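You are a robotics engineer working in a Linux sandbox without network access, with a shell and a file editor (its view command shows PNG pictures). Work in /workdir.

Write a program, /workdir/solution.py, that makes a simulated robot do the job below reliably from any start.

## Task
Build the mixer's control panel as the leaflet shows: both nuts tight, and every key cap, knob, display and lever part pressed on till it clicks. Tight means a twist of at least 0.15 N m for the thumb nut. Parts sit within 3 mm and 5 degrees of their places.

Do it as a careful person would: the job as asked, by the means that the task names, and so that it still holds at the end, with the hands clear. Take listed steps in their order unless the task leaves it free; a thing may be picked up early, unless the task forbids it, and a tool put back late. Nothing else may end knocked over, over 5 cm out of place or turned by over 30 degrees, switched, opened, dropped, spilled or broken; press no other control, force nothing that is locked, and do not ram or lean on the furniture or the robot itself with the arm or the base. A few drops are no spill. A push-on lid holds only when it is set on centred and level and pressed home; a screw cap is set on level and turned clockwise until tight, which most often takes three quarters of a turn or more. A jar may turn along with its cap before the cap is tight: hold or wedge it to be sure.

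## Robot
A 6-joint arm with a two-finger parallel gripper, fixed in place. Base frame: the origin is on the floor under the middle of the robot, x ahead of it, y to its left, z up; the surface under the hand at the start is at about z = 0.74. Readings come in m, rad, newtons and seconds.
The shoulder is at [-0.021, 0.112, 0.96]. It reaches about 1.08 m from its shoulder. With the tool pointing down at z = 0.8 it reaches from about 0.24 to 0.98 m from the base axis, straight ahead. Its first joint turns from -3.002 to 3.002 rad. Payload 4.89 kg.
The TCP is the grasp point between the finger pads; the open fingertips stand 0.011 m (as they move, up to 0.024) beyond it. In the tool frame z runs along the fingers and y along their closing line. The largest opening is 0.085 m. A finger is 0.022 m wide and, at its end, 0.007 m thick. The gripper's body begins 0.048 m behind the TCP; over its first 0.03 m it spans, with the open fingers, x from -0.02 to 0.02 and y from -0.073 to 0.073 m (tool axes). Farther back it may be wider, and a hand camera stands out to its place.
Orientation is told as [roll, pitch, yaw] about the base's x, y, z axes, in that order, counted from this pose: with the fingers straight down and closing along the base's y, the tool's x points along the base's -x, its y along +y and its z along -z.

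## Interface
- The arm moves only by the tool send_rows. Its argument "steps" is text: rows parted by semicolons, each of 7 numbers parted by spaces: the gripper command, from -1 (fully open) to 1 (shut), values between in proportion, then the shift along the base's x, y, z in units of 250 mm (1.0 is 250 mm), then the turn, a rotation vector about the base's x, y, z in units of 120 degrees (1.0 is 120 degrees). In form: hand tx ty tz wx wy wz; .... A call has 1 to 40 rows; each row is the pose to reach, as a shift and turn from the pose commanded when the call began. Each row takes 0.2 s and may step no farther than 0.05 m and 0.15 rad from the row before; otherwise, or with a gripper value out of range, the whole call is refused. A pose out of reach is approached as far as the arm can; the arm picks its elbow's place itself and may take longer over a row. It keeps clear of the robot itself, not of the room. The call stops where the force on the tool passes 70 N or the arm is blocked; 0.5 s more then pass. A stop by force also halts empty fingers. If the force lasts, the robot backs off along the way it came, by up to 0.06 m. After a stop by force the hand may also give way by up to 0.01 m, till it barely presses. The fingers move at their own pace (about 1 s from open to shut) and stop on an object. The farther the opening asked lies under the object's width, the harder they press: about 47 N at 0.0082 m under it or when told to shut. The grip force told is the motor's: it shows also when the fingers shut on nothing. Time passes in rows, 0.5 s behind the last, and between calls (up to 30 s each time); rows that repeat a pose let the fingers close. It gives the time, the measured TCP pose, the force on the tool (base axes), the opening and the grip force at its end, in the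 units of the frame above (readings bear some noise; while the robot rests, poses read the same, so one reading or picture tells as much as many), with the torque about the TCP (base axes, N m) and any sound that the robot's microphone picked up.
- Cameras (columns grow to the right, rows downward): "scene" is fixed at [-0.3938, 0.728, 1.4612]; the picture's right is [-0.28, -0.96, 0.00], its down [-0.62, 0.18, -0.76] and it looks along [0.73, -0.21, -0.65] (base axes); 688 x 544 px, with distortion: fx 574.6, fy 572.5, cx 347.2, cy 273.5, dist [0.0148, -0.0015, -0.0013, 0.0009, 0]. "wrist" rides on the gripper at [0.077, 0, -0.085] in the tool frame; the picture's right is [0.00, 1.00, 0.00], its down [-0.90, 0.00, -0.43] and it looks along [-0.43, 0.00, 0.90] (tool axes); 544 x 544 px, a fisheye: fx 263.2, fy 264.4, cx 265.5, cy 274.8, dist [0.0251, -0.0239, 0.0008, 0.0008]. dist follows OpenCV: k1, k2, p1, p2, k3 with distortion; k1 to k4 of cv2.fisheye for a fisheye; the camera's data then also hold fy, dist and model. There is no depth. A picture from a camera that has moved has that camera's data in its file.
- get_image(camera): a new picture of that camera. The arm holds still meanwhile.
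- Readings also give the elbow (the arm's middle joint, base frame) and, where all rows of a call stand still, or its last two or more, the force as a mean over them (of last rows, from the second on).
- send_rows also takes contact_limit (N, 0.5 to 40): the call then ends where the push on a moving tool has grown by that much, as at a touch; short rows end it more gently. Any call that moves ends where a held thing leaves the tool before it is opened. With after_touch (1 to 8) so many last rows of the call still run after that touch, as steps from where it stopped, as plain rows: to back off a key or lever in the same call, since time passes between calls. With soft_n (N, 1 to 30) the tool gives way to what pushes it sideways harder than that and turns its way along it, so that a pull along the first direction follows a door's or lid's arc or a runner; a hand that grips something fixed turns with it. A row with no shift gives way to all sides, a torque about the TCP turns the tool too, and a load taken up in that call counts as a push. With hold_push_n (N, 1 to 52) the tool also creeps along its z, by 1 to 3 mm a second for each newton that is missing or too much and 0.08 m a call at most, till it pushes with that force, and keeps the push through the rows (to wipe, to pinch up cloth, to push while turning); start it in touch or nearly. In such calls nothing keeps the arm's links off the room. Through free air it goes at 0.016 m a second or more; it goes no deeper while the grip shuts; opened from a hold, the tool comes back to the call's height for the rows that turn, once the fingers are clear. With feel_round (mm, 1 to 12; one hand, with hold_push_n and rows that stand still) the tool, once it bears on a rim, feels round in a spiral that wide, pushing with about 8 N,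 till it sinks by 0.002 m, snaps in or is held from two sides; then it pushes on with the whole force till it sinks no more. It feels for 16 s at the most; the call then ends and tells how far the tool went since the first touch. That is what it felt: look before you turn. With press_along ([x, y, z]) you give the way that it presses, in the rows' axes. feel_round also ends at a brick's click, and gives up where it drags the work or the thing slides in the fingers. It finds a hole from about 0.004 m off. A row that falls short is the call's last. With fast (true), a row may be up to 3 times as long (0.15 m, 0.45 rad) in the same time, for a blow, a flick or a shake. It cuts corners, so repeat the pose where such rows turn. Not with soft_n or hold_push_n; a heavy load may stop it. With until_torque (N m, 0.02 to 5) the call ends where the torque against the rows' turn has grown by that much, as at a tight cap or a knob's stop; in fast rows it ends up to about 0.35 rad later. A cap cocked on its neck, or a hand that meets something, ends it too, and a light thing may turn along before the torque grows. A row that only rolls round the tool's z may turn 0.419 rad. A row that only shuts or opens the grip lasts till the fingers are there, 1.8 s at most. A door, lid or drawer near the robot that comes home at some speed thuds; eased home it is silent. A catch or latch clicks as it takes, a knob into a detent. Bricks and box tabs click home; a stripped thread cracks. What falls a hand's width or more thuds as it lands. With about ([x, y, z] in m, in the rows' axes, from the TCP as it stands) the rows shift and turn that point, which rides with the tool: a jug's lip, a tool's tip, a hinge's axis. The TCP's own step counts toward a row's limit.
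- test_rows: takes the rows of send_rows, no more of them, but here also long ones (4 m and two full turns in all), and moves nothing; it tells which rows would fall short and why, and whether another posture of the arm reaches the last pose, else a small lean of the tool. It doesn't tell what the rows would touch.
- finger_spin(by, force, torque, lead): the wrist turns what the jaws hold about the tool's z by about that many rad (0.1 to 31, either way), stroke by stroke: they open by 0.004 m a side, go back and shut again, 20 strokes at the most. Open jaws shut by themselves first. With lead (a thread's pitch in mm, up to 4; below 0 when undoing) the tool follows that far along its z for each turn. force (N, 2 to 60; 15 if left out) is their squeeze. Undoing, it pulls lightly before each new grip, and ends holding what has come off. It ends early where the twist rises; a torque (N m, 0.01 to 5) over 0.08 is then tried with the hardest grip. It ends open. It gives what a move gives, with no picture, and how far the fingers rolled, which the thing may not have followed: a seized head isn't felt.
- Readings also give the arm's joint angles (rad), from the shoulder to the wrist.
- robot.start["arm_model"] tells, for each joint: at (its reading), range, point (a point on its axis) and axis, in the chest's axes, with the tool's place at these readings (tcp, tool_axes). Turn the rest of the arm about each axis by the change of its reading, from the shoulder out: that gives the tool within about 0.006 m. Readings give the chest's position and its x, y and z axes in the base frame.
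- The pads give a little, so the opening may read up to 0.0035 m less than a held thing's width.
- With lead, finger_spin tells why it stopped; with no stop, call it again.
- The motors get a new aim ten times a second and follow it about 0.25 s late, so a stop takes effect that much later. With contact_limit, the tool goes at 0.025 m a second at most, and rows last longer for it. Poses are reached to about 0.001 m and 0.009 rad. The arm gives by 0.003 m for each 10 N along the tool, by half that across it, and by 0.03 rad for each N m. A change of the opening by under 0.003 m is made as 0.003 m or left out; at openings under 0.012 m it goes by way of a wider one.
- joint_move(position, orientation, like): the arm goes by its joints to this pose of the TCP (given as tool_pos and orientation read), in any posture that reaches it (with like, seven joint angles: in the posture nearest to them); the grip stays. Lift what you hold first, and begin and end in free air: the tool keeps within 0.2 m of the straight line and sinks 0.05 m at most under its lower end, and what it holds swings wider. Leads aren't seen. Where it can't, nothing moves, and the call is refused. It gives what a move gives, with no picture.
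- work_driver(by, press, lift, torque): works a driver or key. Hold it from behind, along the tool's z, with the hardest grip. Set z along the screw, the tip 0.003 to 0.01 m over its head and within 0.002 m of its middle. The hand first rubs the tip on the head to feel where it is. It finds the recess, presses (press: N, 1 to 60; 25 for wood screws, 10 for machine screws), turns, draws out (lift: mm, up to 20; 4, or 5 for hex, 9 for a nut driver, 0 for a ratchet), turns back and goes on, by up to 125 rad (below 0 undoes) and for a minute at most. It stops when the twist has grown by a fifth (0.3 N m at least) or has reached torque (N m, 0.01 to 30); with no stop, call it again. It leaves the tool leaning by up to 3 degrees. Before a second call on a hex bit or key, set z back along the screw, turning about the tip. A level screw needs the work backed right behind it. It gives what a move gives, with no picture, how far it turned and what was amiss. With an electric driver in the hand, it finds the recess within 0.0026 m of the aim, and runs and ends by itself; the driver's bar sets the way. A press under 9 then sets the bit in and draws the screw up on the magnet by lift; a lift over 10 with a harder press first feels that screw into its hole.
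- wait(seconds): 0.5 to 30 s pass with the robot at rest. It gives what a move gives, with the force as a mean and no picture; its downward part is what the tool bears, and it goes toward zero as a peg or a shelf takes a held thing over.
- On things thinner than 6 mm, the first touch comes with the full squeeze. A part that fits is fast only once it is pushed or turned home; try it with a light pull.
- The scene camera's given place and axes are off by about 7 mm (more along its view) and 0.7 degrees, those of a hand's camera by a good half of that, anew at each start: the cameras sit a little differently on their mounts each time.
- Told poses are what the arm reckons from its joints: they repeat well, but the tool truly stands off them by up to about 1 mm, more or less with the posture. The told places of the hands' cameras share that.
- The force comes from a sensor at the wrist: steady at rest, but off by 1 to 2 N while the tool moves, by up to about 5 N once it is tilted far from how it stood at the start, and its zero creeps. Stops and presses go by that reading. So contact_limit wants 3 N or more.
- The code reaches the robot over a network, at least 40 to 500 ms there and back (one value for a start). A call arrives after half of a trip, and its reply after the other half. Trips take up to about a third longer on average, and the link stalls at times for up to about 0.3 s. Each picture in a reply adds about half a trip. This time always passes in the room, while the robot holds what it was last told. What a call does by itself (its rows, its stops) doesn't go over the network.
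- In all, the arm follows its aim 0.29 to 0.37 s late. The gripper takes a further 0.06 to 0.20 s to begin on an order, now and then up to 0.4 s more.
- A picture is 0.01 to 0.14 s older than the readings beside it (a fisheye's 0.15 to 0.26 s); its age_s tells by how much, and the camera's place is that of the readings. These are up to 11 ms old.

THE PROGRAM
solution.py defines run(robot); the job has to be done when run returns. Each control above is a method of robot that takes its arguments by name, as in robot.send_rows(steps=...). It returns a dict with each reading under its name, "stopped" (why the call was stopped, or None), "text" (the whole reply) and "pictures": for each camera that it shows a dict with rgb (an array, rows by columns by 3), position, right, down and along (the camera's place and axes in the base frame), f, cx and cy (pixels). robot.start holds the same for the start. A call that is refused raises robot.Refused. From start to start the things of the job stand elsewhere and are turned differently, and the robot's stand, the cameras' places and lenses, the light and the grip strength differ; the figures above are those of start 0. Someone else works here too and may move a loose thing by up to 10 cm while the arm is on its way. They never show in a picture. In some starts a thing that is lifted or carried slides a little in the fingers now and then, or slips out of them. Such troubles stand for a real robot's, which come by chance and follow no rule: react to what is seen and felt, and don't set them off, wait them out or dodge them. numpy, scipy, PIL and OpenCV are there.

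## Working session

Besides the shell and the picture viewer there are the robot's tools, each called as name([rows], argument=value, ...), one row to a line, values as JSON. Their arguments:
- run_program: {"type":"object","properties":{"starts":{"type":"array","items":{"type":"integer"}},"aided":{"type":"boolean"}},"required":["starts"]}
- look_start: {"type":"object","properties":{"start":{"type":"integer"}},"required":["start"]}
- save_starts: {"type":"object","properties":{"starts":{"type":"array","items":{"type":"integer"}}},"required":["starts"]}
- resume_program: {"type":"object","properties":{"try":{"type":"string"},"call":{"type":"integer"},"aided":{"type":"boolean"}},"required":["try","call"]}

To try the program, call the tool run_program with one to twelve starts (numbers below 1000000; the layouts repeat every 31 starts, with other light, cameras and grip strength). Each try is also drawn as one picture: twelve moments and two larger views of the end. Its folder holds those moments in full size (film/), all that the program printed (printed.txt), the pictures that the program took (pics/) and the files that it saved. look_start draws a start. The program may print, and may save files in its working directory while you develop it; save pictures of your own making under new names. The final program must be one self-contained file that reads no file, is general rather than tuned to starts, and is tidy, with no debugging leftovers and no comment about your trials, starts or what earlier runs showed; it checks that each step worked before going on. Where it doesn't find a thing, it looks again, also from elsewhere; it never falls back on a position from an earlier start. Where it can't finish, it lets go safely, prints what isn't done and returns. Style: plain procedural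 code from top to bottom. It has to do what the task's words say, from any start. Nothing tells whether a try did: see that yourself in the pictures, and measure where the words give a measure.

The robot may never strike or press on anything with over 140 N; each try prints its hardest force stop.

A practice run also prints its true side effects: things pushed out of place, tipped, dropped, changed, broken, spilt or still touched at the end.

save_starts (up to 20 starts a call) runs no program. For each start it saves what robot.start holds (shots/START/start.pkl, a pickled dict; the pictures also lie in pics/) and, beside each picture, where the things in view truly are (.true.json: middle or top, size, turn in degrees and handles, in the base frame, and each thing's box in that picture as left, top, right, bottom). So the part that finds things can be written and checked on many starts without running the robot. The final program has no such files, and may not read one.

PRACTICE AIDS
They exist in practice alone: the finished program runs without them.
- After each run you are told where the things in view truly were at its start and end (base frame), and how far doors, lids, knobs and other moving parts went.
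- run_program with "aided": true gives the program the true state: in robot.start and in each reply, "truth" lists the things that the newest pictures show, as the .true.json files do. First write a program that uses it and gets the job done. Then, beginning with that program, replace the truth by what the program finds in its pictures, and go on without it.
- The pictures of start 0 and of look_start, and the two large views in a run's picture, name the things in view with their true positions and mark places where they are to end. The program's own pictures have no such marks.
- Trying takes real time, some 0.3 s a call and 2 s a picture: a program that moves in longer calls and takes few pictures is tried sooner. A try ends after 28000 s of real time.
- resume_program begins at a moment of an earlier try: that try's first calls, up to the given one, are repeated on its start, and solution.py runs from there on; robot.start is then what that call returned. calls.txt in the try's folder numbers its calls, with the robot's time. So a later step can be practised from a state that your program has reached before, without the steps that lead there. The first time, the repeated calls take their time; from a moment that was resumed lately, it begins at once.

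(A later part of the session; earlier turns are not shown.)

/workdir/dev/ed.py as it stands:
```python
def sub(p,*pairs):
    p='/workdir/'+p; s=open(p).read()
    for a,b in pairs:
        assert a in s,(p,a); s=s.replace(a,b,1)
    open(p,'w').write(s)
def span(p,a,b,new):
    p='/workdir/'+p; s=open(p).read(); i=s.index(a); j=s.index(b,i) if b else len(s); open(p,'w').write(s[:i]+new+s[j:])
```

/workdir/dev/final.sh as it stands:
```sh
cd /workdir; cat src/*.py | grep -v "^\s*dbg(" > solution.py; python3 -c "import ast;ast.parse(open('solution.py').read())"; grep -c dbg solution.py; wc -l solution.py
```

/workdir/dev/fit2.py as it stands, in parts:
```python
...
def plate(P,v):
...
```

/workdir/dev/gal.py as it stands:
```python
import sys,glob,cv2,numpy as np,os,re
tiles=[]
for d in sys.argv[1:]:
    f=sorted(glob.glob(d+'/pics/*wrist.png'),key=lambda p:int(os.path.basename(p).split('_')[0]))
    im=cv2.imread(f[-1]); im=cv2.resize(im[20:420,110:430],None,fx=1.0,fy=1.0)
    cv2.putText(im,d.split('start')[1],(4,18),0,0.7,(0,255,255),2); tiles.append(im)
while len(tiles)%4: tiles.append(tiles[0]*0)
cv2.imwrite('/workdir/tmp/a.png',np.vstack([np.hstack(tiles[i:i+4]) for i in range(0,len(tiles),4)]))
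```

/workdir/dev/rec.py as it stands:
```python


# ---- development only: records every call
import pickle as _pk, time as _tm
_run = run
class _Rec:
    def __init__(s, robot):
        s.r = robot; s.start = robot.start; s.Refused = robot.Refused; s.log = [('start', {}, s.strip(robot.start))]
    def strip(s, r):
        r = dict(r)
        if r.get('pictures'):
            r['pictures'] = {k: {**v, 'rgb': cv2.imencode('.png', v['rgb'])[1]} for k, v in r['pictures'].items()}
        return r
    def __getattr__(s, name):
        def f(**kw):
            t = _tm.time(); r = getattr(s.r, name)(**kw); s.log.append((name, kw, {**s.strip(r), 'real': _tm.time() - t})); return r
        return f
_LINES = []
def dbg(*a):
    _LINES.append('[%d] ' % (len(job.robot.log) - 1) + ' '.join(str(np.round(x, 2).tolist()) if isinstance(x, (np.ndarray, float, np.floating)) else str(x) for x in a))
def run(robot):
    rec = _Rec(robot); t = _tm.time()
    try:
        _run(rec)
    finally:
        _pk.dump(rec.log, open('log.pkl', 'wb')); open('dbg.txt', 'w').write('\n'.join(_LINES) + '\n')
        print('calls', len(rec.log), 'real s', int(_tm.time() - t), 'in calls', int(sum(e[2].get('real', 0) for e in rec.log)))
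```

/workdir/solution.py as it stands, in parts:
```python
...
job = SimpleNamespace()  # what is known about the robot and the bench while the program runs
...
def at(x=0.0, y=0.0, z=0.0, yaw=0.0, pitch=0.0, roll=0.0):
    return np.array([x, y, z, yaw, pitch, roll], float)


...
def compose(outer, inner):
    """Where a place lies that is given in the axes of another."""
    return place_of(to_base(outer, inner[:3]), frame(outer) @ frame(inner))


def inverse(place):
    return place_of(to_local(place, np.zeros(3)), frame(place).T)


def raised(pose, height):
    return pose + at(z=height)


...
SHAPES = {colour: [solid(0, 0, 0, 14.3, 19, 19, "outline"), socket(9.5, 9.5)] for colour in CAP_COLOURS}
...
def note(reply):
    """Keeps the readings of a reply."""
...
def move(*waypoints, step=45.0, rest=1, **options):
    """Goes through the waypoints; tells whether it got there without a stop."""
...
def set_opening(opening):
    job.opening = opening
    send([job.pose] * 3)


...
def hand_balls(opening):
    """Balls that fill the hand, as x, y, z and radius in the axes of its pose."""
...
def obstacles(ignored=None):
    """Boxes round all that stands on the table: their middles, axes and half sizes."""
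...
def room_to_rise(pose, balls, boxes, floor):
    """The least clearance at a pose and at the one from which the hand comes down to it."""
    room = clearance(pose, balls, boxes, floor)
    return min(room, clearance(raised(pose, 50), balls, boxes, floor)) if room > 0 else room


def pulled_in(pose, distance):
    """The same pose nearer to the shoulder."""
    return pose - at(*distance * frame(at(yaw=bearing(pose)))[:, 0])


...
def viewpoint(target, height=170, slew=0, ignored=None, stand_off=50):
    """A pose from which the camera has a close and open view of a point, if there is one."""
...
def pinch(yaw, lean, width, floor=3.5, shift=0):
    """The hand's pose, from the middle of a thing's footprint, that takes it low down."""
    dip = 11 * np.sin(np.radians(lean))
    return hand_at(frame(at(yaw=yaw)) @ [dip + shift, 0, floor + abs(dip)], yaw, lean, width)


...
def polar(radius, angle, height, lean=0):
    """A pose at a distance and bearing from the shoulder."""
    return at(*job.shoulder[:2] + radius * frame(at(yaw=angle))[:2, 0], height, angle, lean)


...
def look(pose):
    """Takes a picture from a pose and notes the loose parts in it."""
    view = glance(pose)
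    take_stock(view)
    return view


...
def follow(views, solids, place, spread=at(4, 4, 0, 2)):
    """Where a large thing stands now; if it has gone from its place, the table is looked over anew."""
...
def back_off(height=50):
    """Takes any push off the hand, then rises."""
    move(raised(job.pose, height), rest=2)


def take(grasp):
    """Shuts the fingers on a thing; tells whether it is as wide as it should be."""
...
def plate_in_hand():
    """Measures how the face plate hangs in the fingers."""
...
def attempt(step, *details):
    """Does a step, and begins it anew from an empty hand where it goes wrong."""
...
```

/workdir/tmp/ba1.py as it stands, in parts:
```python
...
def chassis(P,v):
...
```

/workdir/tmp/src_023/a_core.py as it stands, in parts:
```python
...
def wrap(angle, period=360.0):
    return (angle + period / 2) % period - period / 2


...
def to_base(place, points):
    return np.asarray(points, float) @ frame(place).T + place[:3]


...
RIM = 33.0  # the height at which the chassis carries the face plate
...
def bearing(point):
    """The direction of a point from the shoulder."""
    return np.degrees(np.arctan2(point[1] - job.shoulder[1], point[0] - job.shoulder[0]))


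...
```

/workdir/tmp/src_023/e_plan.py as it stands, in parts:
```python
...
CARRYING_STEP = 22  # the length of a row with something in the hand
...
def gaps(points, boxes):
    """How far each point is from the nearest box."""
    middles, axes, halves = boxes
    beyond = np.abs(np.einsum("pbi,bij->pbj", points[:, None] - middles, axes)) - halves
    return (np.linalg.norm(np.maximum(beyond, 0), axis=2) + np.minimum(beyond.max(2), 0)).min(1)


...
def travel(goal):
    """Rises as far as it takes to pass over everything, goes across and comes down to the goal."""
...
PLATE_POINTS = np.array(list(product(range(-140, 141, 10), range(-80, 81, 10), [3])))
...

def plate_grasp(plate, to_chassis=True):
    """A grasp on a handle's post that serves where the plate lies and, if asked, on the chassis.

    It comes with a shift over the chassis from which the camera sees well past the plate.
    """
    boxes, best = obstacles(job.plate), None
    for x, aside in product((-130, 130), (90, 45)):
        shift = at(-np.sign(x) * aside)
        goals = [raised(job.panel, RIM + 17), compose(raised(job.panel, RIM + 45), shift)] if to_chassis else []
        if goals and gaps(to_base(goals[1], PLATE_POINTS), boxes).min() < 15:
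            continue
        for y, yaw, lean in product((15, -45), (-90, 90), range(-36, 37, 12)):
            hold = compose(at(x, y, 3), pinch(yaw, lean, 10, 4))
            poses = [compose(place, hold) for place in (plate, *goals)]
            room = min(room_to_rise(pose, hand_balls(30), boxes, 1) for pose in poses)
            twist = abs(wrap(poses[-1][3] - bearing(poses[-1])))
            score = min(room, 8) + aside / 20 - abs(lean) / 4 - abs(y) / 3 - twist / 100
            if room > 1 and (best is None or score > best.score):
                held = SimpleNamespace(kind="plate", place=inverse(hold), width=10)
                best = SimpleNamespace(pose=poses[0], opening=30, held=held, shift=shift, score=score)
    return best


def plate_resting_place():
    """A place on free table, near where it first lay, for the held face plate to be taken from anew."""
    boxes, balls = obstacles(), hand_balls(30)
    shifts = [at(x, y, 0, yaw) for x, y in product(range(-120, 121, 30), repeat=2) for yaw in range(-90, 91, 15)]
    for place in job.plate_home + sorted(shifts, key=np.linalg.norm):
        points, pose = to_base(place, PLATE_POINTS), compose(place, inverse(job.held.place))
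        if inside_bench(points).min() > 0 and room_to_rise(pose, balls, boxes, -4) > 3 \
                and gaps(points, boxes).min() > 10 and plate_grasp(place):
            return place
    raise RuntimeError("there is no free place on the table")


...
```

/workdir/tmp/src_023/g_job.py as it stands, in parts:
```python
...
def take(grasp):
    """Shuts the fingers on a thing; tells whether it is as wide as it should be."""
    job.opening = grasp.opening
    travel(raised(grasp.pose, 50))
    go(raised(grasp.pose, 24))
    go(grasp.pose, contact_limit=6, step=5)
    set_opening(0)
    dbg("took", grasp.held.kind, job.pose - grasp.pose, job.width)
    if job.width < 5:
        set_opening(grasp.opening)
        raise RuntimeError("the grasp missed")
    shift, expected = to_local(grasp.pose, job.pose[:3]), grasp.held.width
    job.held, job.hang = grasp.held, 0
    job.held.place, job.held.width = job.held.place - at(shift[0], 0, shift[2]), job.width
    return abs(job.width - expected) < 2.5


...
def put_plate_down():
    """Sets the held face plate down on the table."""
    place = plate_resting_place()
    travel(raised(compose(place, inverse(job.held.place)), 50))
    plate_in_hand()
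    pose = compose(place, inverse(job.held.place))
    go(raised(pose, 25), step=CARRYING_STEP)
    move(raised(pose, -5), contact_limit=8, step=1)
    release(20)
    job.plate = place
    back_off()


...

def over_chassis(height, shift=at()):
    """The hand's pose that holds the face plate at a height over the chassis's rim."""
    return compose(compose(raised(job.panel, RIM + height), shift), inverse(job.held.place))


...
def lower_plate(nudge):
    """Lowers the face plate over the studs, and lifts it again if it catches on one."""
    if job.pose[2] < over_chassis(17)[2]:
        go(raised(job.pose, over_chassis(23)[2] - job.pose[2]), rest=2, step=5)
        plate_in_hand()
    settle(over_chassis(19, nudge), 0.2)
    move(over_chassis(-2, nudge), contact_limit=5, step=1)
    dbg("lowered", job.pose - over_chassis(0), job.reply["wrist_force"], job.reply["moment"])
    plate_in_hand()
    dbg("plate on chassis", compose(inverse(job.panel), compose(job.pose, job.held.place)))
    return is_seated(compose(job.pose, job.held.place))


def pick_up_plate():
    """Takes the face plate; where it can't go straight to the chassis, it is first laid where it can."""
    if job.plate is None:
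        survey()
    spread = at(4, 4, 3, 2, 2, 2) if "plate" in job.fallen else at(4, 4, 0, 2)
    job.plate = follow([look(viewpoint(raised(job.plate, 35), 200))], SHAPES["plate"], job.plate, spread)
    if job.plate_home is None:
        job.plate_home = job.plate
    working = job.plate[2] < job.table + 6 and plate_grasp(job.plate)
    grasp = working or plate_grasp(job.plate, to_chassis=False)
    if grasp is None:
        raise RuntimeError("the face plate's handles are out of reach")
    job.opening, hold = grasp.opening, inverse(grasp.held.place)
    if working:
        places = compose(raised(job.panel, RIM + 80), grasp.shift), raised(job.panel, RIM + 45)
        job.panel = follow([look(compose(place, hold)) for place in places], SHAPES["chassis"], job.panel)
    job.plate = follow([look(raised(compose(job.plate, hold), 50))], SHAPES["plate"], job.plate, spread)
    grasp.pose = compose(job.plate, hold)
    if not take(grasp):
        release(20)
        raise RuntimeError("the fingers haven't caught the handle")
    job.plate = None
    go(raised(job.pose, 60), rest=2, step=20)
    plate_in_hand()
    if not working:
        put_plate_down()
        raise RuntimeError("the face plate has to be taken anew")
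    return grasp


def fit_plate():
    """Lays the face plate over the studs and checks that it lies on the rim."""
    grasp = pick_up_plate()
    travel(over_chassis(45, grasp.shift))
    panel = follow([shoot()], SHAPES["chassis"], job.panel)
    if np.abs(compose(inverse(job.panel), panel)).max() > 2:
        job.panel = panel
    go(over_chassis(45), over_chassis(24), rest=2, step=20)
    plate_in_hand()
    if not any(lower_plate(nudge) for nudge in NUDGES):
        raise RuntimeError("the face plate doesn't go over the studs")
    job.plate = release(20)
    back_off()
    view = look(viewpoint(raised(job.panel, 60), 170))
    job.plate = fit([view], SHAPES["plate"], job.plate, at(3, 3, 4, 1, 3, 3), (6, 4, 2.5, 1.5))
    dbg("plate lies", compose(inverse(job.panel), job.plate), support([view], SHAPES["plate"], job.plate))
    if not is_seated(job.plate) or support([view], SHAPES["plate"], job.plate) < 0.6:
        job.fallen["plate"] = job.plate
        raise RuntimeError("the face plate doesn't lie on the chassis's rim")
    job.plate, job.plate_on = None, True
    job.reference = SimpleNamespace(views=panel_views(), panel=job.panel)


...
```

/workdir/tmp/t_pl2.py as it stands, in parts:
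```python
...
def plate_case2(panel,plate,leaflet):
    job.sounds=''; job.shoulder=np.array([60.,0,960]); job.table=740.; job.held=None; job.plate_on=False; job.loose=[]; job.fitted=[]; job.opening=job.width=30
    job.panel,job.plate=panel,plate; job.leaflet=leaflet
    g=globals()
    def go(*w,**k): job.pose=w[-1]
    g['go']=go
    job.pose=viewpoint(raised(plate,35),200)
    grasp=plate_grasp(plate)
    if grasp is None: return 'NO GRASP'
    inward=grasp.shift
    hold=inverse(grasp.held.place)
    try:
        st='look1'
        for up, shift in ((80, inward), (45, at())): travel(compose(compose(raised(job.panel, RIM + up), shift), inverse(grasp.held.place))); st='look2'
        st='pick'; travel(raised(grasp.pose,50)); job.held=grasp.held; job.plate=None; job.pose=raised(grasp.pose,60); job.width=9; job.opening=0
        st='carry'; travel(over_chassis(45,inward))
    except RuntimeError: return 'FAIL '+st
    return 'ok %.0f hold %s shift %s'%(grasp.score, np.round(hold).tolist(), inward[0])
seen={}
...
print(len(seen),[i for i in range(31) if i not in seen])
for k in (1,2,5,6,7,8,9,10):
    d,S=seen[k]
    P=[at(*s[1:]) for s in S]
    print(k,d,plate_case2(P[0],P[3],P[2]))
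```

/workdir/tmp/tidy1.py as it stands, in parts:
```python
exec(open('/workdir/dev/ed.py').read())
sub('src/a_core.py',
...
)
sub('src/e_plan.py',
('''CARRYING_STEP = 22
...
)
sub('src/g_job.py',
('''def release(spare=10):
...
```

View /workdir/tmp/a.png

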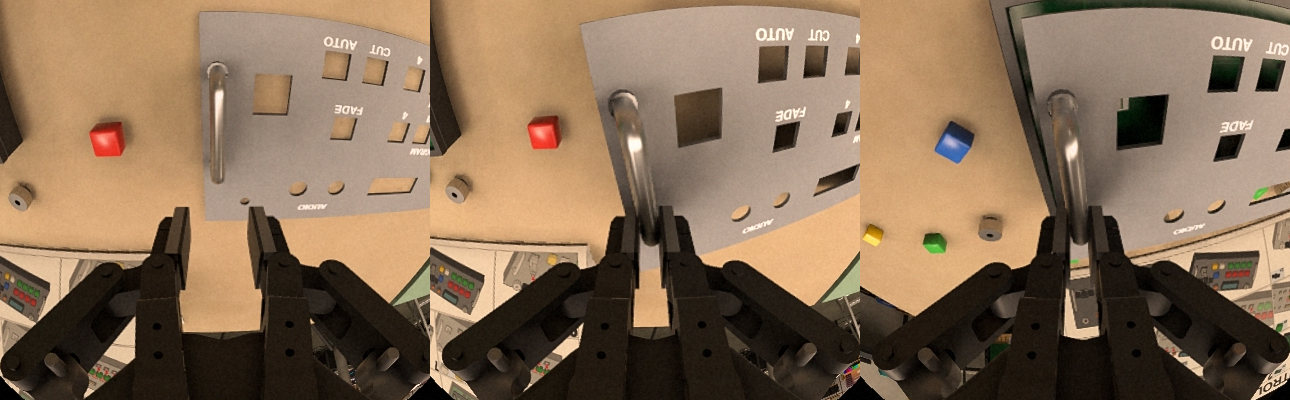

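```bash
cd /workdir; cat > dev/x_hold.py <<'E'


# practice overlay: tries several holds on the plate
HOLDS = [(-45, 0, 4), (-45, 0, 2), (-45, 12, 2), (15, 12, 2), (15, 12, 0.5), (20, 12, 2), (12, 12, 2), (15, 24, 1.5), (15, 12, 4), (-47, 0, 2), (-43, 0, 2), (15, 0, 2)]


def run(robot):
    job.robot, job.sounds, job.opening, job.table = robot, "", 30, 740.0
    job.shoulder = 1000 * (np.array(robot.start["arm_model"]["point"][0]) + robot.start["chest position"])
    job.mount, job.mount_doubt = at(), at(4, 4, 4, 0.5, 0.5, 0.5)
    job.held, job.leaflet, job.plate_home, job.plate_on = None, None, None, False
    job.fitted, job.loose, job.fallen = [], [], {}
    job.spots = np.array([polar(radius, angle, job.table + 20)[:3] for radius in range(480, 861, 20) for angle in range(8, 88, 2)])
    job.room = np.zeros(len(job.spots))
    note(robot.start)
    attempt(calibrate)
    job.plate = follow([look(viewpoint(raised(job.plate, 35), 200))], SHAPES["plate"], job.plate)
    for y, lean, floor in HOLDS:
        hold = compose(at(130, y, 3), pinch(90, lean, 10, floor))
        job.opening = 30
        if room_to_rise(compose(job.plate, hold), hand_balls(30), obstacles(job.plate), 0) < -50:
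            dbg("HOLD", y, lean, floor, "out of reach"); continue
        job.plate = follow([look(raised(compose(job.plate, hold), 50))], SHAPES["plate"], job.plate)
        pose = compose(job.plate, hold)
        try:
            take(SimpleNamespace(pose=pose, opening=30, held=SimpleNamespace(kind="plate", place=inverse(hold), width=10)))
            out = [round(job.pose[2] - pose[2], 1), job.reply["wrist_force"][2], job.reply["finger_force"]]
            for k in range(3):
                if k: move(raised(pulled_in(pose, 30), 50), step=20); move(raised(pose, 40), step=20)
                move(raised(pose, 55), rest=2 + 10 * k, step=20)
                plate_in_hand()
                out.append(np.round(compose(hold, job.held.place)[3:], 1).tolist())
            dbg("HOLD", y, lean, floor, *out, job.width)
        except RuntimeError as e:
            dbg("HOLD", y, lean, floor, e)
        move(raised(pose, 20), step=10); move(raised(pose, -1), contact_limit=8, step=2)
        job.held = None; set_opening(30); back_off()
E
cat src/*.py dev/x_hold.py dev/rec.py > solution.py
```

```text
(no output)
```

run_program(starts=[46,80])

```text
start 46: the program ran to its end; ended at 518 s after 248 calls; force stops 0; side effects: none; picture: runs/027_start46/film.png
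truly, at the start (base frame, m): panel chassis middle [0.437, 0.612, 0.764], turned -45.0 degrees; face plate middle [0.203, 0.976, 0.756], turned -47.0 degrees; thumb nut middle [0.454, 0.784, 0.748], turned -9.0 degrees; thumb nut middle [0.659, 0.526, 0.748], turned 115.0 degrees; red key cap middle [0.181, 0.594, 0.747], turned 47.0 degrees; red key cap middle [0.107, 0.836, 0.747], turned -152.0 degrees; red key cap middle [0.341, 0.825, 0.747], turned -137.0 degrees; red key cap middle [0.378, 0.484, 0.747], turned -27.0 degrees; green key cap middle [0.668, 0.623, 0.747], turned -54.0 degrees; green key cap middle [0.722, 0.484, 0.747], turned -140.0 degrees; green key cap middle [0.479, 0.737, 0.747], turned -84.0 degrees; green key cap middle [0.718, 0.343, 0.747], turned -157.0 degrees; white key cap middle [0.461, 0.365, 0.747], turned 125.0 degrees; yellow key cap middle [0.755, 0.412, 0.747], turned -18.0 degrees; blue key cap middle [0.578, 0.465, 0.747], turned -99.0 degrees; audio knob middle [0.277, 0.557, 0.749], turned -164.0 degrees
truly, at the end (base frame, m): panel chassis middle [0.437, 0.612, 0.764], turned -45.0 degrees; face plate middle [0.206, 0.964, 0.756], turned -43.0 degrees; thumb nut middle [0.454, 0.784, 0.748], turned -9.0 degrees; thumb nut middle [0.659, 0.526, 0.748], turned 115.0 degrees; red key cap middle [0.107, 0.836, 0.747], turned -152.0 degrees; red key cap middle [0.341, 0.825, 0.747], turned -137.0 degrees; red key cap middle [0.378, 0.484, 0.747], turned -27.0 degrees; green key cap middle [0.668, 0.623, 0.747], turned -54.0 degrees; green key cap middle [0.722, 0.484, 0.747], turned -140.0 degrees; green key cap middle [0.479, 0.737, 0.747], turned -84.0 degrees; green key cap middle [0.718, 0.343, 0.747], turned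 -157.0 degrees; white key cap middle [0.461, 0.365, 0.747], turned 125.0 degrees; yellow key cap middle [0.755, 0.412, 0.747], turned -18.0 degrees; blue key cap middle [0.578, 0.465, 0.747], turned -99.0 degrees; audio knob middle [0.277, 0.557, 0.749], turned -164.0 degrees; audio knob middle [0.266, 0.61, 0.749], turned -174.0 degrees
calls 249 real s 697 in calls 609

start 80: the program ran to its end; ended at 492 s after 246 calls; force stops 0; side effects: none; picture: runs/027_start80/film.png
truly, at the start (base frame, m): panel chassis middle [0.495, 0.608, 0.764], turned -45.0 degrees; face plate middle [0.299, 0.951, 0.756], turned -36.0 degrees; thumb nut middle [0.674, 0.521, 0.748], turned 153.0 degrees; thumb nut middle [0.387, 0.449, 0.748], turned -140.0 degrees; red key cap middle [0.541, 0.839, 0.747], turned -2.0 degrees; red key cap middle [0.21, 0.84, 0.747], turned 57.0 degrees; red key cap middle [0.191, 0.653, 0.747], turned 13.0 degrees; red key cap middle [0.287, 0.638, 0.747], turned -134.0 degrees; green key cap middle [0.566, 0.403, 0.747], turned -175.0 degrees; green key cap middle [0.836, 0.489, 0.747], turned -133.0 degrees; green key cap middle [0.42, 0.47, 0.747], turned 133.0 degrees; green key cap middle [0.592, 0.239, 0.747], turned -67.0 degrees; white key cap middle [0.648, 0.434, 0.747], turned 103.0 degrees; yellow key cap middle [0.611, 0.352, 0.747], turned -131.0 degrees; blue key cap middle [0.712, 0.378, 0.747], turned -50.0 degrees; audio knob middle [0.681, 0.587, 0.749], turned 141.0 degrees
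truly, at the end (base frame, m): panel chassis middle [0.495, 0.608, 0.764], turned -45.0 degrees; face plate middle [0.299, 0.942, 0.756], turned -33.0 degrees; thumb nut middle [0.674, 0.521, 0.748], turned 153.0 degrees; red key cap middle [0.541, 0.839, 0.747], turned -2.0 degrees; red key cap middle [0.21, 0.84, 0.747], turned 57.0 degrees; red key cap middle [0.191, 0.653, 0.747], turned 13.0 degrees; red key cap middle [0.287, 0.638, 0.747], turned -134.0 degrees; green key cap middle [0.566, 0.403, 0.747], turned -175.0 degrees; green key cap middle [0.836, 0.489, 0.747], turned -133.0 degrees; green key cap middle [0.592, 0.239, 0.747], turned -67.0 degrees; white key cap middle [0.648, 0.434, 0.747], turned 103.0 degrees; yellow key cap middle [0.611, 0.352, 0.747], turned -131.0 degrees; blue key cap middle [0.712, 0.378, 0.747], turned -50.0 degrees; audio knob middle [0.681, 0.587, 0.749], turned 141.0 degrees; audio knob middle [0.567, 0.73, 0.749], turned 77.0 degrees; panel display middle [0.713, 0.302, 0.747], turned -132.0 degrees
calls 247 real s 627 in calls 564
```

```bash
cd /workdir; for d in $(ls -d runs/* | tail -2); do echo $d; grep HOLD $d/dbg.txt; done
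```

```text
runs/027_start46
[44] HOLD -45 0 4 0.6 0.2 38.1 [-1.0, 1.3, 0.1] [-1.3, 1.6, 0.1] [-1.4, 1.6, 0.0] 9.2
[64] HOLD -45 0 2 0.8 1.1 37.5 [-0.5, 0.8, -0.1] [-0.7, 0.9, -0.1] [-1.0, 1.1, -0.1] 9.2
[84] HOLD -45 12 2 0.7 5.9 37.8 [-1.2, 1.4, -0.0] [-1.4, 1.5, -0.1] [-1.6, 1.7, -0.0] 9.2
[104] HOLD 15 12 2 -0.5 1.4 38.1 [1.8, 2.8, 0.1] [2.3, 3.4, 0.0] [2.7, 3.8, 0.0] 9.5
[124] HOLD 15 12 0.5 -0.4 1.0 37.5 [1.1, 1.6, 0.3] [1.4, 1.8, 0.2] [1.4, 1.9, 0.2] 9.2
[144] HOLD 20 12 2 0.3 0.2 37.9 [2.1, 2.5, 0.5] [2.8, 3.1, 0.4] [3.3, 3.6, 0.4] 9.5
[164] HOLD 12 12 2 0.4 0.9 37.9 [2.7, 4.8, -0.0] [3.1, 5.2, -0.0] [3.3, 5.4, -0.0] 9.5
[184] HOLD 15 24 1.5 0.0 1.0 37.1 [9.8, 4.5, -2.1] [5.0, 8.8, 0.0] [5.3, 9.4, 0.1] 10.5
[204] HOLD 15 12 4 0.7 0.4 37.8 [7.9, 5.3, 11.7] [7.1, 11.2, -0.1] [6.9, 10.9, -0.1] 10.5
[224] HOLD -47 0 2 0.1 1.8 37.7 [0.8, 1.0, -2.0] [0.7, 1.1, -2.2] [0.7, 1.1, -2.3] 9.2
[244] HOLD -43 0 2 0.3 0.7 38.1 [-0.4, 0.6, -0.0] [-0.5, 0.7, -0.1] [-0.5, 0.8, -0.1] 8.8
[248] HOLD 15 0 2 out of reach
runs/027_start80
[42] HOLD -45 0 4 -0.0 1.2 40.0 [-0.8, 0.8, 0.1] [-0.8, 1.0, -0.0] [-1.0, 1.1, -0.0] 9.2
[62] HOLD -45 0 2 1.0 4.3 39.3 [-0.5, 0.7, 0.3] [-0.6, 0.7, 0.2] [-0.7, 0.7, 0.2] 8.9
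[82] HOLD -45 12 2 -0.3 -0.3 40.5 [-0.6, 0.8, -0.1] [-0.8, 1.0, -0.2] [-0.9, 1.1, -0.3] 9.2
[102] HOLD 15 12 2 0.0 -0.6 39.9 [1.4, 1.9, -0.4] [1.6, 2.3, -0.3] [1.6, 2.4, -0.3] 9.2
[122] HOLD 15 12 0.5 0.3 -0.1 39.9 [1.0, 1.5, -0.4] [1.3, 1.7, -0.4] [1.3, 1.9, -0.4] 9.2
[142] HOLD 20 12 2 -0.1 -0.3 39.6 [1.2, 1.2, -0.2] [1.4, 1.5, -0.2] [1.5, 1.5, -0.4] 9.2
[162] HOLD 12 12 2 0.1 0.0 39.9 [1.4, 2.3, 0.0] [1.6, 2.7, 0.1] [1.7, 2.8, 0.0] 9.2
[182] HOLD 15 24 1.5 0.4 -0.3 39.9 [2.9, 4.9, -0.4] [3.2, 5.3, -0.5] [3.3, 5.5, -0.4] 9.7
[202] HOLD 15 12 4 -0.2 0.4 39.3 [3.0, 4.4, -0.3] [3.6, 5.0, -0.3] [3.9, 5.3, -0.4] 9.7
[222] HOLD -47 0 2 0.9 1.7 39.9 [-0.2, 0.4, 0.0] [-0.4, 0.6, -0.0] [-0.5, 0.8, 0.0] 8.9
[242] HOLD -43 0 2 0.9 2.8 39.7 [-0.3, 0.4, 0.0] [-0.5, 0.7, 0.1] [-0.6, 0.8, 0.0] 8.9
[246] HOLD 15 0 2 out of reach
```

```bash
cd /workdir; python3 - <<'E'
exec(open('/workdir/dev/ed.py').read())
span('src/e_plan.py','def plate_grasp','def plate_resting_place','''def plate_grasp(plate, to_chassis=True):
    """A grasp on a handle's post that serves where the plate lies and, if asked, on the chassis.

    The pads need a long piece of the post to keep the plate level, and fingers that lean over the bar get less of it.
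    The grasp comes with a shift over the chassis from which the camera sees well past the plate.
    """
    boxes, best = obstacles(job.plate), None
    for x, aside in product((-130, 130), (90, 45)):
        shift = at(-np.sign(x) * aside)
        goals = [raised(job.panel, RIM + 17), compose(raised(job.panel, RIM + 45), shift)] if to_chassis else []
        if goals and gaps(to_base(goals[1], PLATE_POINTS), boxes).min() < 15:
            continue
        for y, yaw, lean in product((15, -44), (-90, 90), range(-36, 37, 6)):
            over_bar = lean * yaw * y > 0
            hold = compose(at(x, y, 3), pinch(yaw, lean, 10, 2 - over_bar))
            poses = [compose(place, hold) for place in (plate, *goals)]
            room = min(room_to_rise(pose, hand_balls(30), boxes, 1) for pose in poses)
            twist = abs(wrap(poses[-1][3] - bearing(poses[-1])))
            score = min(room, 8) + aside / 20 - abs(lean) / (1 if over_bar else 8) - abs(y) / 15 - twist / 100
            if room > 1 and (best is None or score > best.score):
                held = SimpleNamespace(kind="plate", place=inverse(hold), width=10, hold=hold)
                best = SimpleNamespace(pose=poses[0], opening=30, held=held, shift=shift, score=score)
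    return best


''')
sub('src/g_job.py',
('''    place = plate_resting_place()
''','''    job.hang = 30
    place = plate_resting_place()
'''),
('''    go(raised(pose, 25), step=CARRYING_STEP)
    move(raised(pose, -5), contact_limit=8, step=1)
''','''    go(raised(pose, 35), step=CARRYING_STEP)
    move(raised(pose, -5), contact_limit=8, step=1)
'''),
('''def over_chassis(height''','''def check_plate_hold():
    """Measures the hold on the face plate and refuses one that has given way; each new try allows a little more."""
    plate_in_hand()
    if np.abs(compose(job.held.hold, job.held.place)[3:]).max() > 6 + job.troubles:
        raise RuntimeError("the face plate sags in the fingers")


def over_chassis(height'''),
('''rest=2, step=5)
        plate_in_hand()
''','''rest=2, step=5)
        check_plate_hold()
'''),
('''    job.opening, hold = grasp.opening, inverse(grasp.held.place)
''','''    job.opening, hold = grasp.opening, grasp.held.hold
'''),
('''    plate_in_hand()
    if not working:
        put_plate_down()
        raise RuntimeError("the face plate has to be taken anew")
''','''    check_plate_hold()
    if not working:
        raise RuntimeError("the face plate has to be taken anew")
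'''),
('''    travel(over_chassis(45, grasp.shift))
    panel =''','''    job.hang = 20
    travel(over_chassis(45, grasp.shift))
    job.hang = 0
    check_plate_hold()
    panel ='''),
('''rest=2, step=20)
    plate_in_hand()
    if not any''','''rest=2, step=20)
    check_plate_hold()
    if not any'''),
)
s=open('tmp/t_pl2.py').read()
s=s.replace("st='carry';","job.hang=20; st='carry';").replace("for k in (1,2,5,6,7,8,9,10):","for k in sorted(seen):").replace("print(k,d,","print(k,")
s=s.replace("""'ok %.0f hold %s shift %s'%(grasp.score, np.round(hold).tolist(), inward[0])""","""'ok %s %d'%(np.round(hold)[[0,1,3,4]].astype(int).tolist(), abs(inward[0]))""").replace("P[2]))","P[2]),end=' | ')")
open('tmp/t_pl2.py','w').write(s)
E
sed -n '/^def recover/,/^def clear_panel/p;/^def pick_up_plate/,/^def fit_plate/p' src/g_job.py; cat tmp/t_pl2.py | timeout 550 dev/o.sh
```

```text
def recover():
    """Gets the hand clear and empty after something has gone wrong."""
    back_off(30 if job.pose[2] < job.table + 130 else 0)
    if not job.held:
        return
    kind = job.held.kind
    where = job.fallen[kind] = compose(job.pose, job.held.place)
    if job.width > 4:
        job.held.width = job.width
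        return put_plate_down() if kind == "plate" else put_down()
    job.held, job.opening = None, 30
    if kind == "plate":
        job.plate = fallen_plate(where)
    else:
        for slew in (0, 90):
            look(viewpoint(at(*where[:2], job.table + 45), 200, slew))
    dbg("LOST", kind, where, *["%s%d,%d" % (t.kind, *t.place[:2]) for t in job.loose if apart(t.place, where) < 150])


def clear_panel(kind):
def pick_up_plate():
    """Takes the face plate; where it can't go straight to the chassis, it is first laid where it can."""
    if job.plate is None:
        survey()
    spread = at(4, 4, 3, 2, 2, 2) if "plate" in job.fallen else at(4, 4, 0, 2)
    job.plate = follow([look(viewpoint(raised(job.plate, 35), 200))], SHAPES["plate"], job.plate, spread)
    if job.plate_home is None:
        job.plate_home = job.plate
    working = job.plate[2] < job.table + 6 and plate_grasp(job.plate)
    grasp = working or plate_grasp(job.plate, to_chassis=False)
    if grasp is None:
        raise RuntimeError("the face plate's handles are out of reach")
    job.opening, hold = grasp.opening, grasp.held.hold
    if working:
        places = compose(raised(job.panel, RIM + 80), grasp.shift), raised(job.panel, RIM + 45)
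        job.panel = follow([look(compose(place, hold)) for place in places], SHAPES["chassis"], job.panel)
    job.plate = follow([look(raised(compose(job.plate, hold), 50))], SHAPES["plate"], job.plate, spread)
    grasp.pose = compose(job.plate, hold)
    if not take(grasp):
        release(20)
        raise RuntimeError("the fingers haven't caught the handle")
    job.plate = None
    go(raised(job.pose, 60), rest=2, step=20)
    check_plate_hold()
    if not working:
        raise RuntimeError("the face plate has to be taken anew")
    return grasp


def fit_plate():
31 []
0 ok [130, 15, 90, 0] 90 | 1 ok [130, 15, 90, 0] 90 | 2 ok [130, -44, 90, 0] 90 | 3 ok [130, 15, 90, 0] 90 | 4 ok [130, 15, 90, 0] 90 | 5 ok [130, 15, 90, 0] 90 | 6 ok [130, 15, 90, 0] 90 | 7 ok [-130, 15, 90, 0] 45 | 8 ok [130, 15, 90, 0] 90 | 9 ok [130, 15, 90, 0] 90 | 10 ok [-130, 15, 90, 0] 90 | 11 ok [130, 20, 90, -24] 90 | 12 ok [130, 15, 90, 0] 45 | 13 ok [130, 15, 90, 0] 90 | 14 ok [-130, 15, 90, 0] 90 | 15 ok [130, -44, 90, 0] 90 | 16 ok [130, 15, 90, 0] 90 | 17 ok [130, 15, 90, 0] 90 | 18 ok [130, -44, 90, 0] 90 | 19 ok [130, 15, 90, 0] 90 | 20 ok [130, 15, 90, 0] 90 | 21 ok [-130, 15, -90, 0] 90 | 22 ok [-130, 15, -90, 0] 90 | 23 ok [130, 15, 90, 0] 90 | 24 ok [130, 15, 90, 0] 90 | 25 ok [-130, -44, -90, 0] 90 | 26 ok [130, 15, 90, 0] 90 | 27 ok [130, 15, 90, 0] 90 | 28 ok [130, 15, 90, 0] 90 | 29 ok [130, 15, -90, 0] 90 | 30 ok [130, 15, 90, 0] 90 | 
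```

```bash
cd /workdir; python3 - <<'E'
exec(open('/workdir/dev/ed.py').read())
sub('src/e_plan.py',("pinch(yaw, lean, 10, 2 - over_bar)","pinch(yaw, lean, 10, 2.5 - over_bar)"))
sub('src/g_job.py',('''    go(grasp.pose, contact_limit=6, step=5)
''','''    move(grasp.pose, contact_limit=6, step=5)
    if np.linalg.norm(job.pose[:3] - grasp.pose[:3]) > 3:
        raise RuntimeError("the fingers don't get round the thing")
'''))
s=open('tmp/t_pl2.py').read()
s=s[:s.index('for k in sorted(seen):')]+'''
import sys
for k in sorted(seen)[int(sys.argv[1])::2]:
    d,S=seen[k]
    P=[at(*s[1:]) for s in S]
    for a,b in ((180,0),(0,180),(180,180)):
        r=plate_case2(P[0]+at(yaw=a),P[3]+at(yaw=b),P[2])
        if r=='NO GRASP':
            g=plate_grasp(job.plate,False); r+=' fetch %s'%(g and np.round(g.held.hold)[[0,1,3,4]].tolist())
            if g:
                job.plate_home=job.plate; job.plate=None; job.held=g.held; job.hang=30; job.pose=raised(g.pose,60); job.bench=at(*P[1][:2],740,P[1][3]) if d[5:8]>='018' else compose(P[0],at(0,0))
                if d[5:8]<'018': job.bench=at(P[0][0]+90,P[0][1]+90,740,-45)
                try:
                    t=time.time(); pl=plate_resting_place(); travel(raised(compose(pl,inverse(g.held.place)),50)); r+=' rest %s %.0fs'%(np.round(pl-job.plate_home)[[0,1,3]].tolist(),time.time()-t)
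                except RuntimeError as e: r+=' '+str(e)
        if not r.startswith('ok') or not ', 0]' in r: print(k,a,b,r,flush=True)
'''
open('tmp/t_pl3.py','w').write('import time\n'+s)
E
cat src/*.py dev/off.py dev/an.py tmp/t_pl3.py > tmp/_p3.py; (timeout 560 python3 tmp/_p3.py 0 > tmp/p3a.txt 2>&1 &  timeout 560 python3 tmp/_p3.py 1 > tmp/p3b.txt 2>&1; wait); cat tmp/p3a.txt tmp/p3b.txt
```

```text
31 []
2 180 0 NO GRASP fetch [130.0, -44.0, 90.0, -0.0] rest [0.0, 0.0, -15.0] 1s
2 0 180 NO GRASP fetch [-130.0, 16.0, -90.0, 6.0] rest [0.0, 0.0, -15.0] 1s
2 180 180 ok [-130, 16, -90, 6] 90
18 180 0 NO GRASP fetch [130.0, -44.0, 90.0, -0.0] rest [0.0, 0.0, -15.0] 1s
18 0 180 NO GRASP fetch [-130.0, 16.0, -90.0, 6.0] rest [0.0, 0.0, -15.0] 1s
18 180 180 ok [-130, 16, -90, 6] 90
26 180 0 ok [130, -45, 90, 6] 90
26 0 180 ok [-130, 18, -90, 12] 90
31 []
11 180 180 ok [-130, -48, -90, -18] 90
17 180 180 ok [-130, 16, 90, -6] 90
27 180 0 ok [-130, -45, -90, -6] 90
27 0 180 NO GRASP fetch [-130.0, 15.0, -90.0, -0.0] rest [0.0, 0.0, -15.0] 1s
```

```bash
cd /workdir; for d in runs/026*; do [ $d = runs/026_start46 ] || { echo "$d $(grep -c SEATED $d/dbg.txt)"; grep TROUBLE $d/dbg.txt | cut -c1-90; }; done; bash dev/final.sh; python3 dev/names.py; cat src/*.py dev/rec.py > solution.py; cp -r src tmp/src_028
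```

```text
runs/026_start205 18
[105] TROUBLE the grasp missed
runs/026_start213 18
[59] TROUBLE the grasp missed
[93] TROUBLE a move fell short: stopped in row 13: the held thing left the tool; the comma
[462] TROUBLE a move fell short: stopped in row 11: the held thing left the tool; the comm
[526] TROUBLE the part doesn't go onto its post
runs/026_start219 18
runs/026_start223 18
runs/026_start229 18
runs/026_start230 18
[165] TROUBLE the grasp missed
runs/026_start239 18
[306] TROUBLE the part has slid in the fingers
runs/026_start241 18
[128] TROUBLE the grasp missed
runs/026_start249 18
runs/026_start252 18
runs/026_start253 18
[65] TROUBLE the grasp missed
[388] TROUBLE the part doesn't go onto its post
0
1596 solution.py
undefined []
unused ['run', '_']
```

```bash
cd /workdir; for x in "213 526" "253 388"; do set -- $x; grep -B6 -A14 "^\[$2\] TROUBLE" runs/026_start$1/dbg.txt | grep -v follow | sed -E 's/np.float64//g' | cut -c1-210; echo; done; grep -B3 -A3 "grasp missed" runs/026_start{205,230,241,253}/dbg.txt | grep -E "took|examine" | cut -c9-130
```

```text
[519] took stem [0.77, 0.14, 0.03, 0.03, 0.29, 0.0] 17.9
[524] in hand [(-1.4), (-3.4)] 0.55 0.34 17.9
[525] touch [-0.21, 0.24, 20.2, -0.05, 0.17, -0.06] [0.1, 0.6, 0.9] []
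[526] felt [0.69, -0.36, 14.2, -0.17, 0.92, -0.0] [-0.1, 0.7, 1.5] [] stopped in row 5: it sank and bears again, or is held from two sides; the commanded pose is now the measured one
[526] TROUBLE the part doesn't go onto its post
[532] put down stem 0 [580.1, 468.39, 739.85, 42.0, 0.0, 0.0] [0.4, -0.35, 11.1, -0.17, 0.0, -0.17]
[538] newcomer 0 False False
[548] examine stem 5 [578.87, 466.47, 739.85, 43.93, -0.0, 0.0] stem0 0.72 0.72 | stem1 0.36 0.24 | grip0 0.25 0.25 |
[552] took stem [0.33, -0.17, 0.03, -0.33, 0.11, -0.17] 17.9
[557] in hand [(1.0), (1.0)] 0.71 0.71 17.9
[558] touch [0.51, 0.02, 0.3, -0.01, -0.11, 0.11] [0.0, 0.4, 0.9] []
[559] push 16 [636.9, 536.3, 805.4, -42.11, 0.0, 0.52] [-0.8, 0.2, 15.7] []
[560] push 24 [636.6, 536.5, 804.6, -42.11, 0.11, 0.17] [-4.7, -1.7, 24.6] ['snap']
[567] SEATED stem [0.39, 0.74, -0.8, -1.82] 0.75 ['snap']
[569] examine grip 1 [745.48, 331.16, 739.85, 33.35, -0.0, 0.0] grip0 0.82 0.82 |

[381] took display [-0.0, 0.09, 0.41, -0.18, -0.52, 0.17] 31.9
[386] in hand [(0.4), (0.4)] 0.61 0.61 31.9
[387] touch [-0.32, -0.04, 9.2, -0.18, -0.11, -0.0] [-0.7, 0.1, 0.5] []
[388] felt [-1.72, -2.44, 9.3, -0.52, 0.11, -0.29] [2.8, -0.7, 8.2] [] None
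[388] TROUBLE the part doesn't go onto its post
[394] put down display 0 [192.86, 626.11, 738.77, 78.0, 0.0, 0.0] [0.44, 0.4, 2.2, 0.15, -0.0, -0.23]
[400] newcomer 0 False False
[410] examine display 5 [195.56, 639.01, 738.77, 77.89, -0.0, 0.0] display0 0.88 0.88 | display2 0.96 0.85 | stem1 0.54 0.47 |
[414] took display [-0.36, -0.21, 0.42, -0.19, 0.0, 0.11] 31.9
[419] in hand [(0.2), (0.2)] 0.94 0.94 31.9
[420] touch [-0.27, -0.2, 2.8, -0.23, 0.17, 0.11] [-1.7, 0.1, -0.3] []
[421] push 16 [275.4, 568.1, 804.3, 49.68, 0.17, 0.11] [-3.1, -3.2, 14.1] []
[422] push 24 [275.4, 568.2, 804.2, 49.68, 0.17, 0.11] [-4.4, -5.4, 23.3] []
[423] push 31 [275.3, 568.4, 803.1, 49.68, 0.06, 0.11] [-7.8, -8.1, 30.5] ['snap']
[430] SEATED display [-0.22, 0.32, 1.31, -0.36] 1.0 ['snap']

_start205/dbg.txt-[100] examine red 1 [107.63, 621.23, 738.57, 61.57, -0.0, 0.0] red0 0.97 0.97 |
_start205/dbg.txt-[104] took red [0.07, 0.17, 0.02, -0.26, -0.23, 0.0] 0.0
_start205/dbg.txt-[112] examine red 1 [195.95, 626.02, 738.57, 68.25, -0.0, 0.0] red0 0.95 0.95 |
_start230/dbg.txt-[160] examine red 1 [520.22, 775.57, 739.31, 88.69, -0.0, 0.0] red0 1.00 1.00 |
_start230/dbg.txt-[164] took red [-0.02, -0.07, 0.18, 0.12, 0.0, 0.11] 0.0
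_start230/dbg.txt-[174] examine red 1 [543.05, 863.33, 739.31, 91.45, -0.0, 0.0] red0 0.97 0.97 |
_start241/dbg.txt-[123] examine red 1 [227.12, 650.13, 739.52, 59.19, -0.0, 0.0] red0 0.95 0.95 |
_start241/dbg.txt-[127] took red [-0.02, 0.07, -0.03, -0.18, -0.11, 0.11] 0.0
_start241/dbg.txt-[135] examine red 1 [151.69, 758.53, 739.52, 54.24, -0.0, 0.0] red0 1.00 1.00 |
_start253/dbg.txt-[60] examine nut 1 [449.17, 470.54, 738.77, 123.69, -0.0, 0.0] nut0 0.93 0.93 |
_start253/dbg.txt-[64] took nut [-0.37, 0.06, -0.46, 0.01, -0.17, -0.17] 0.0
_start253/dbg.txt-[72] examine nut 1 [783.83, 517.09, 738.77, -180.0, -0.0, 0.0] nut0 0.90 0.90 |
```

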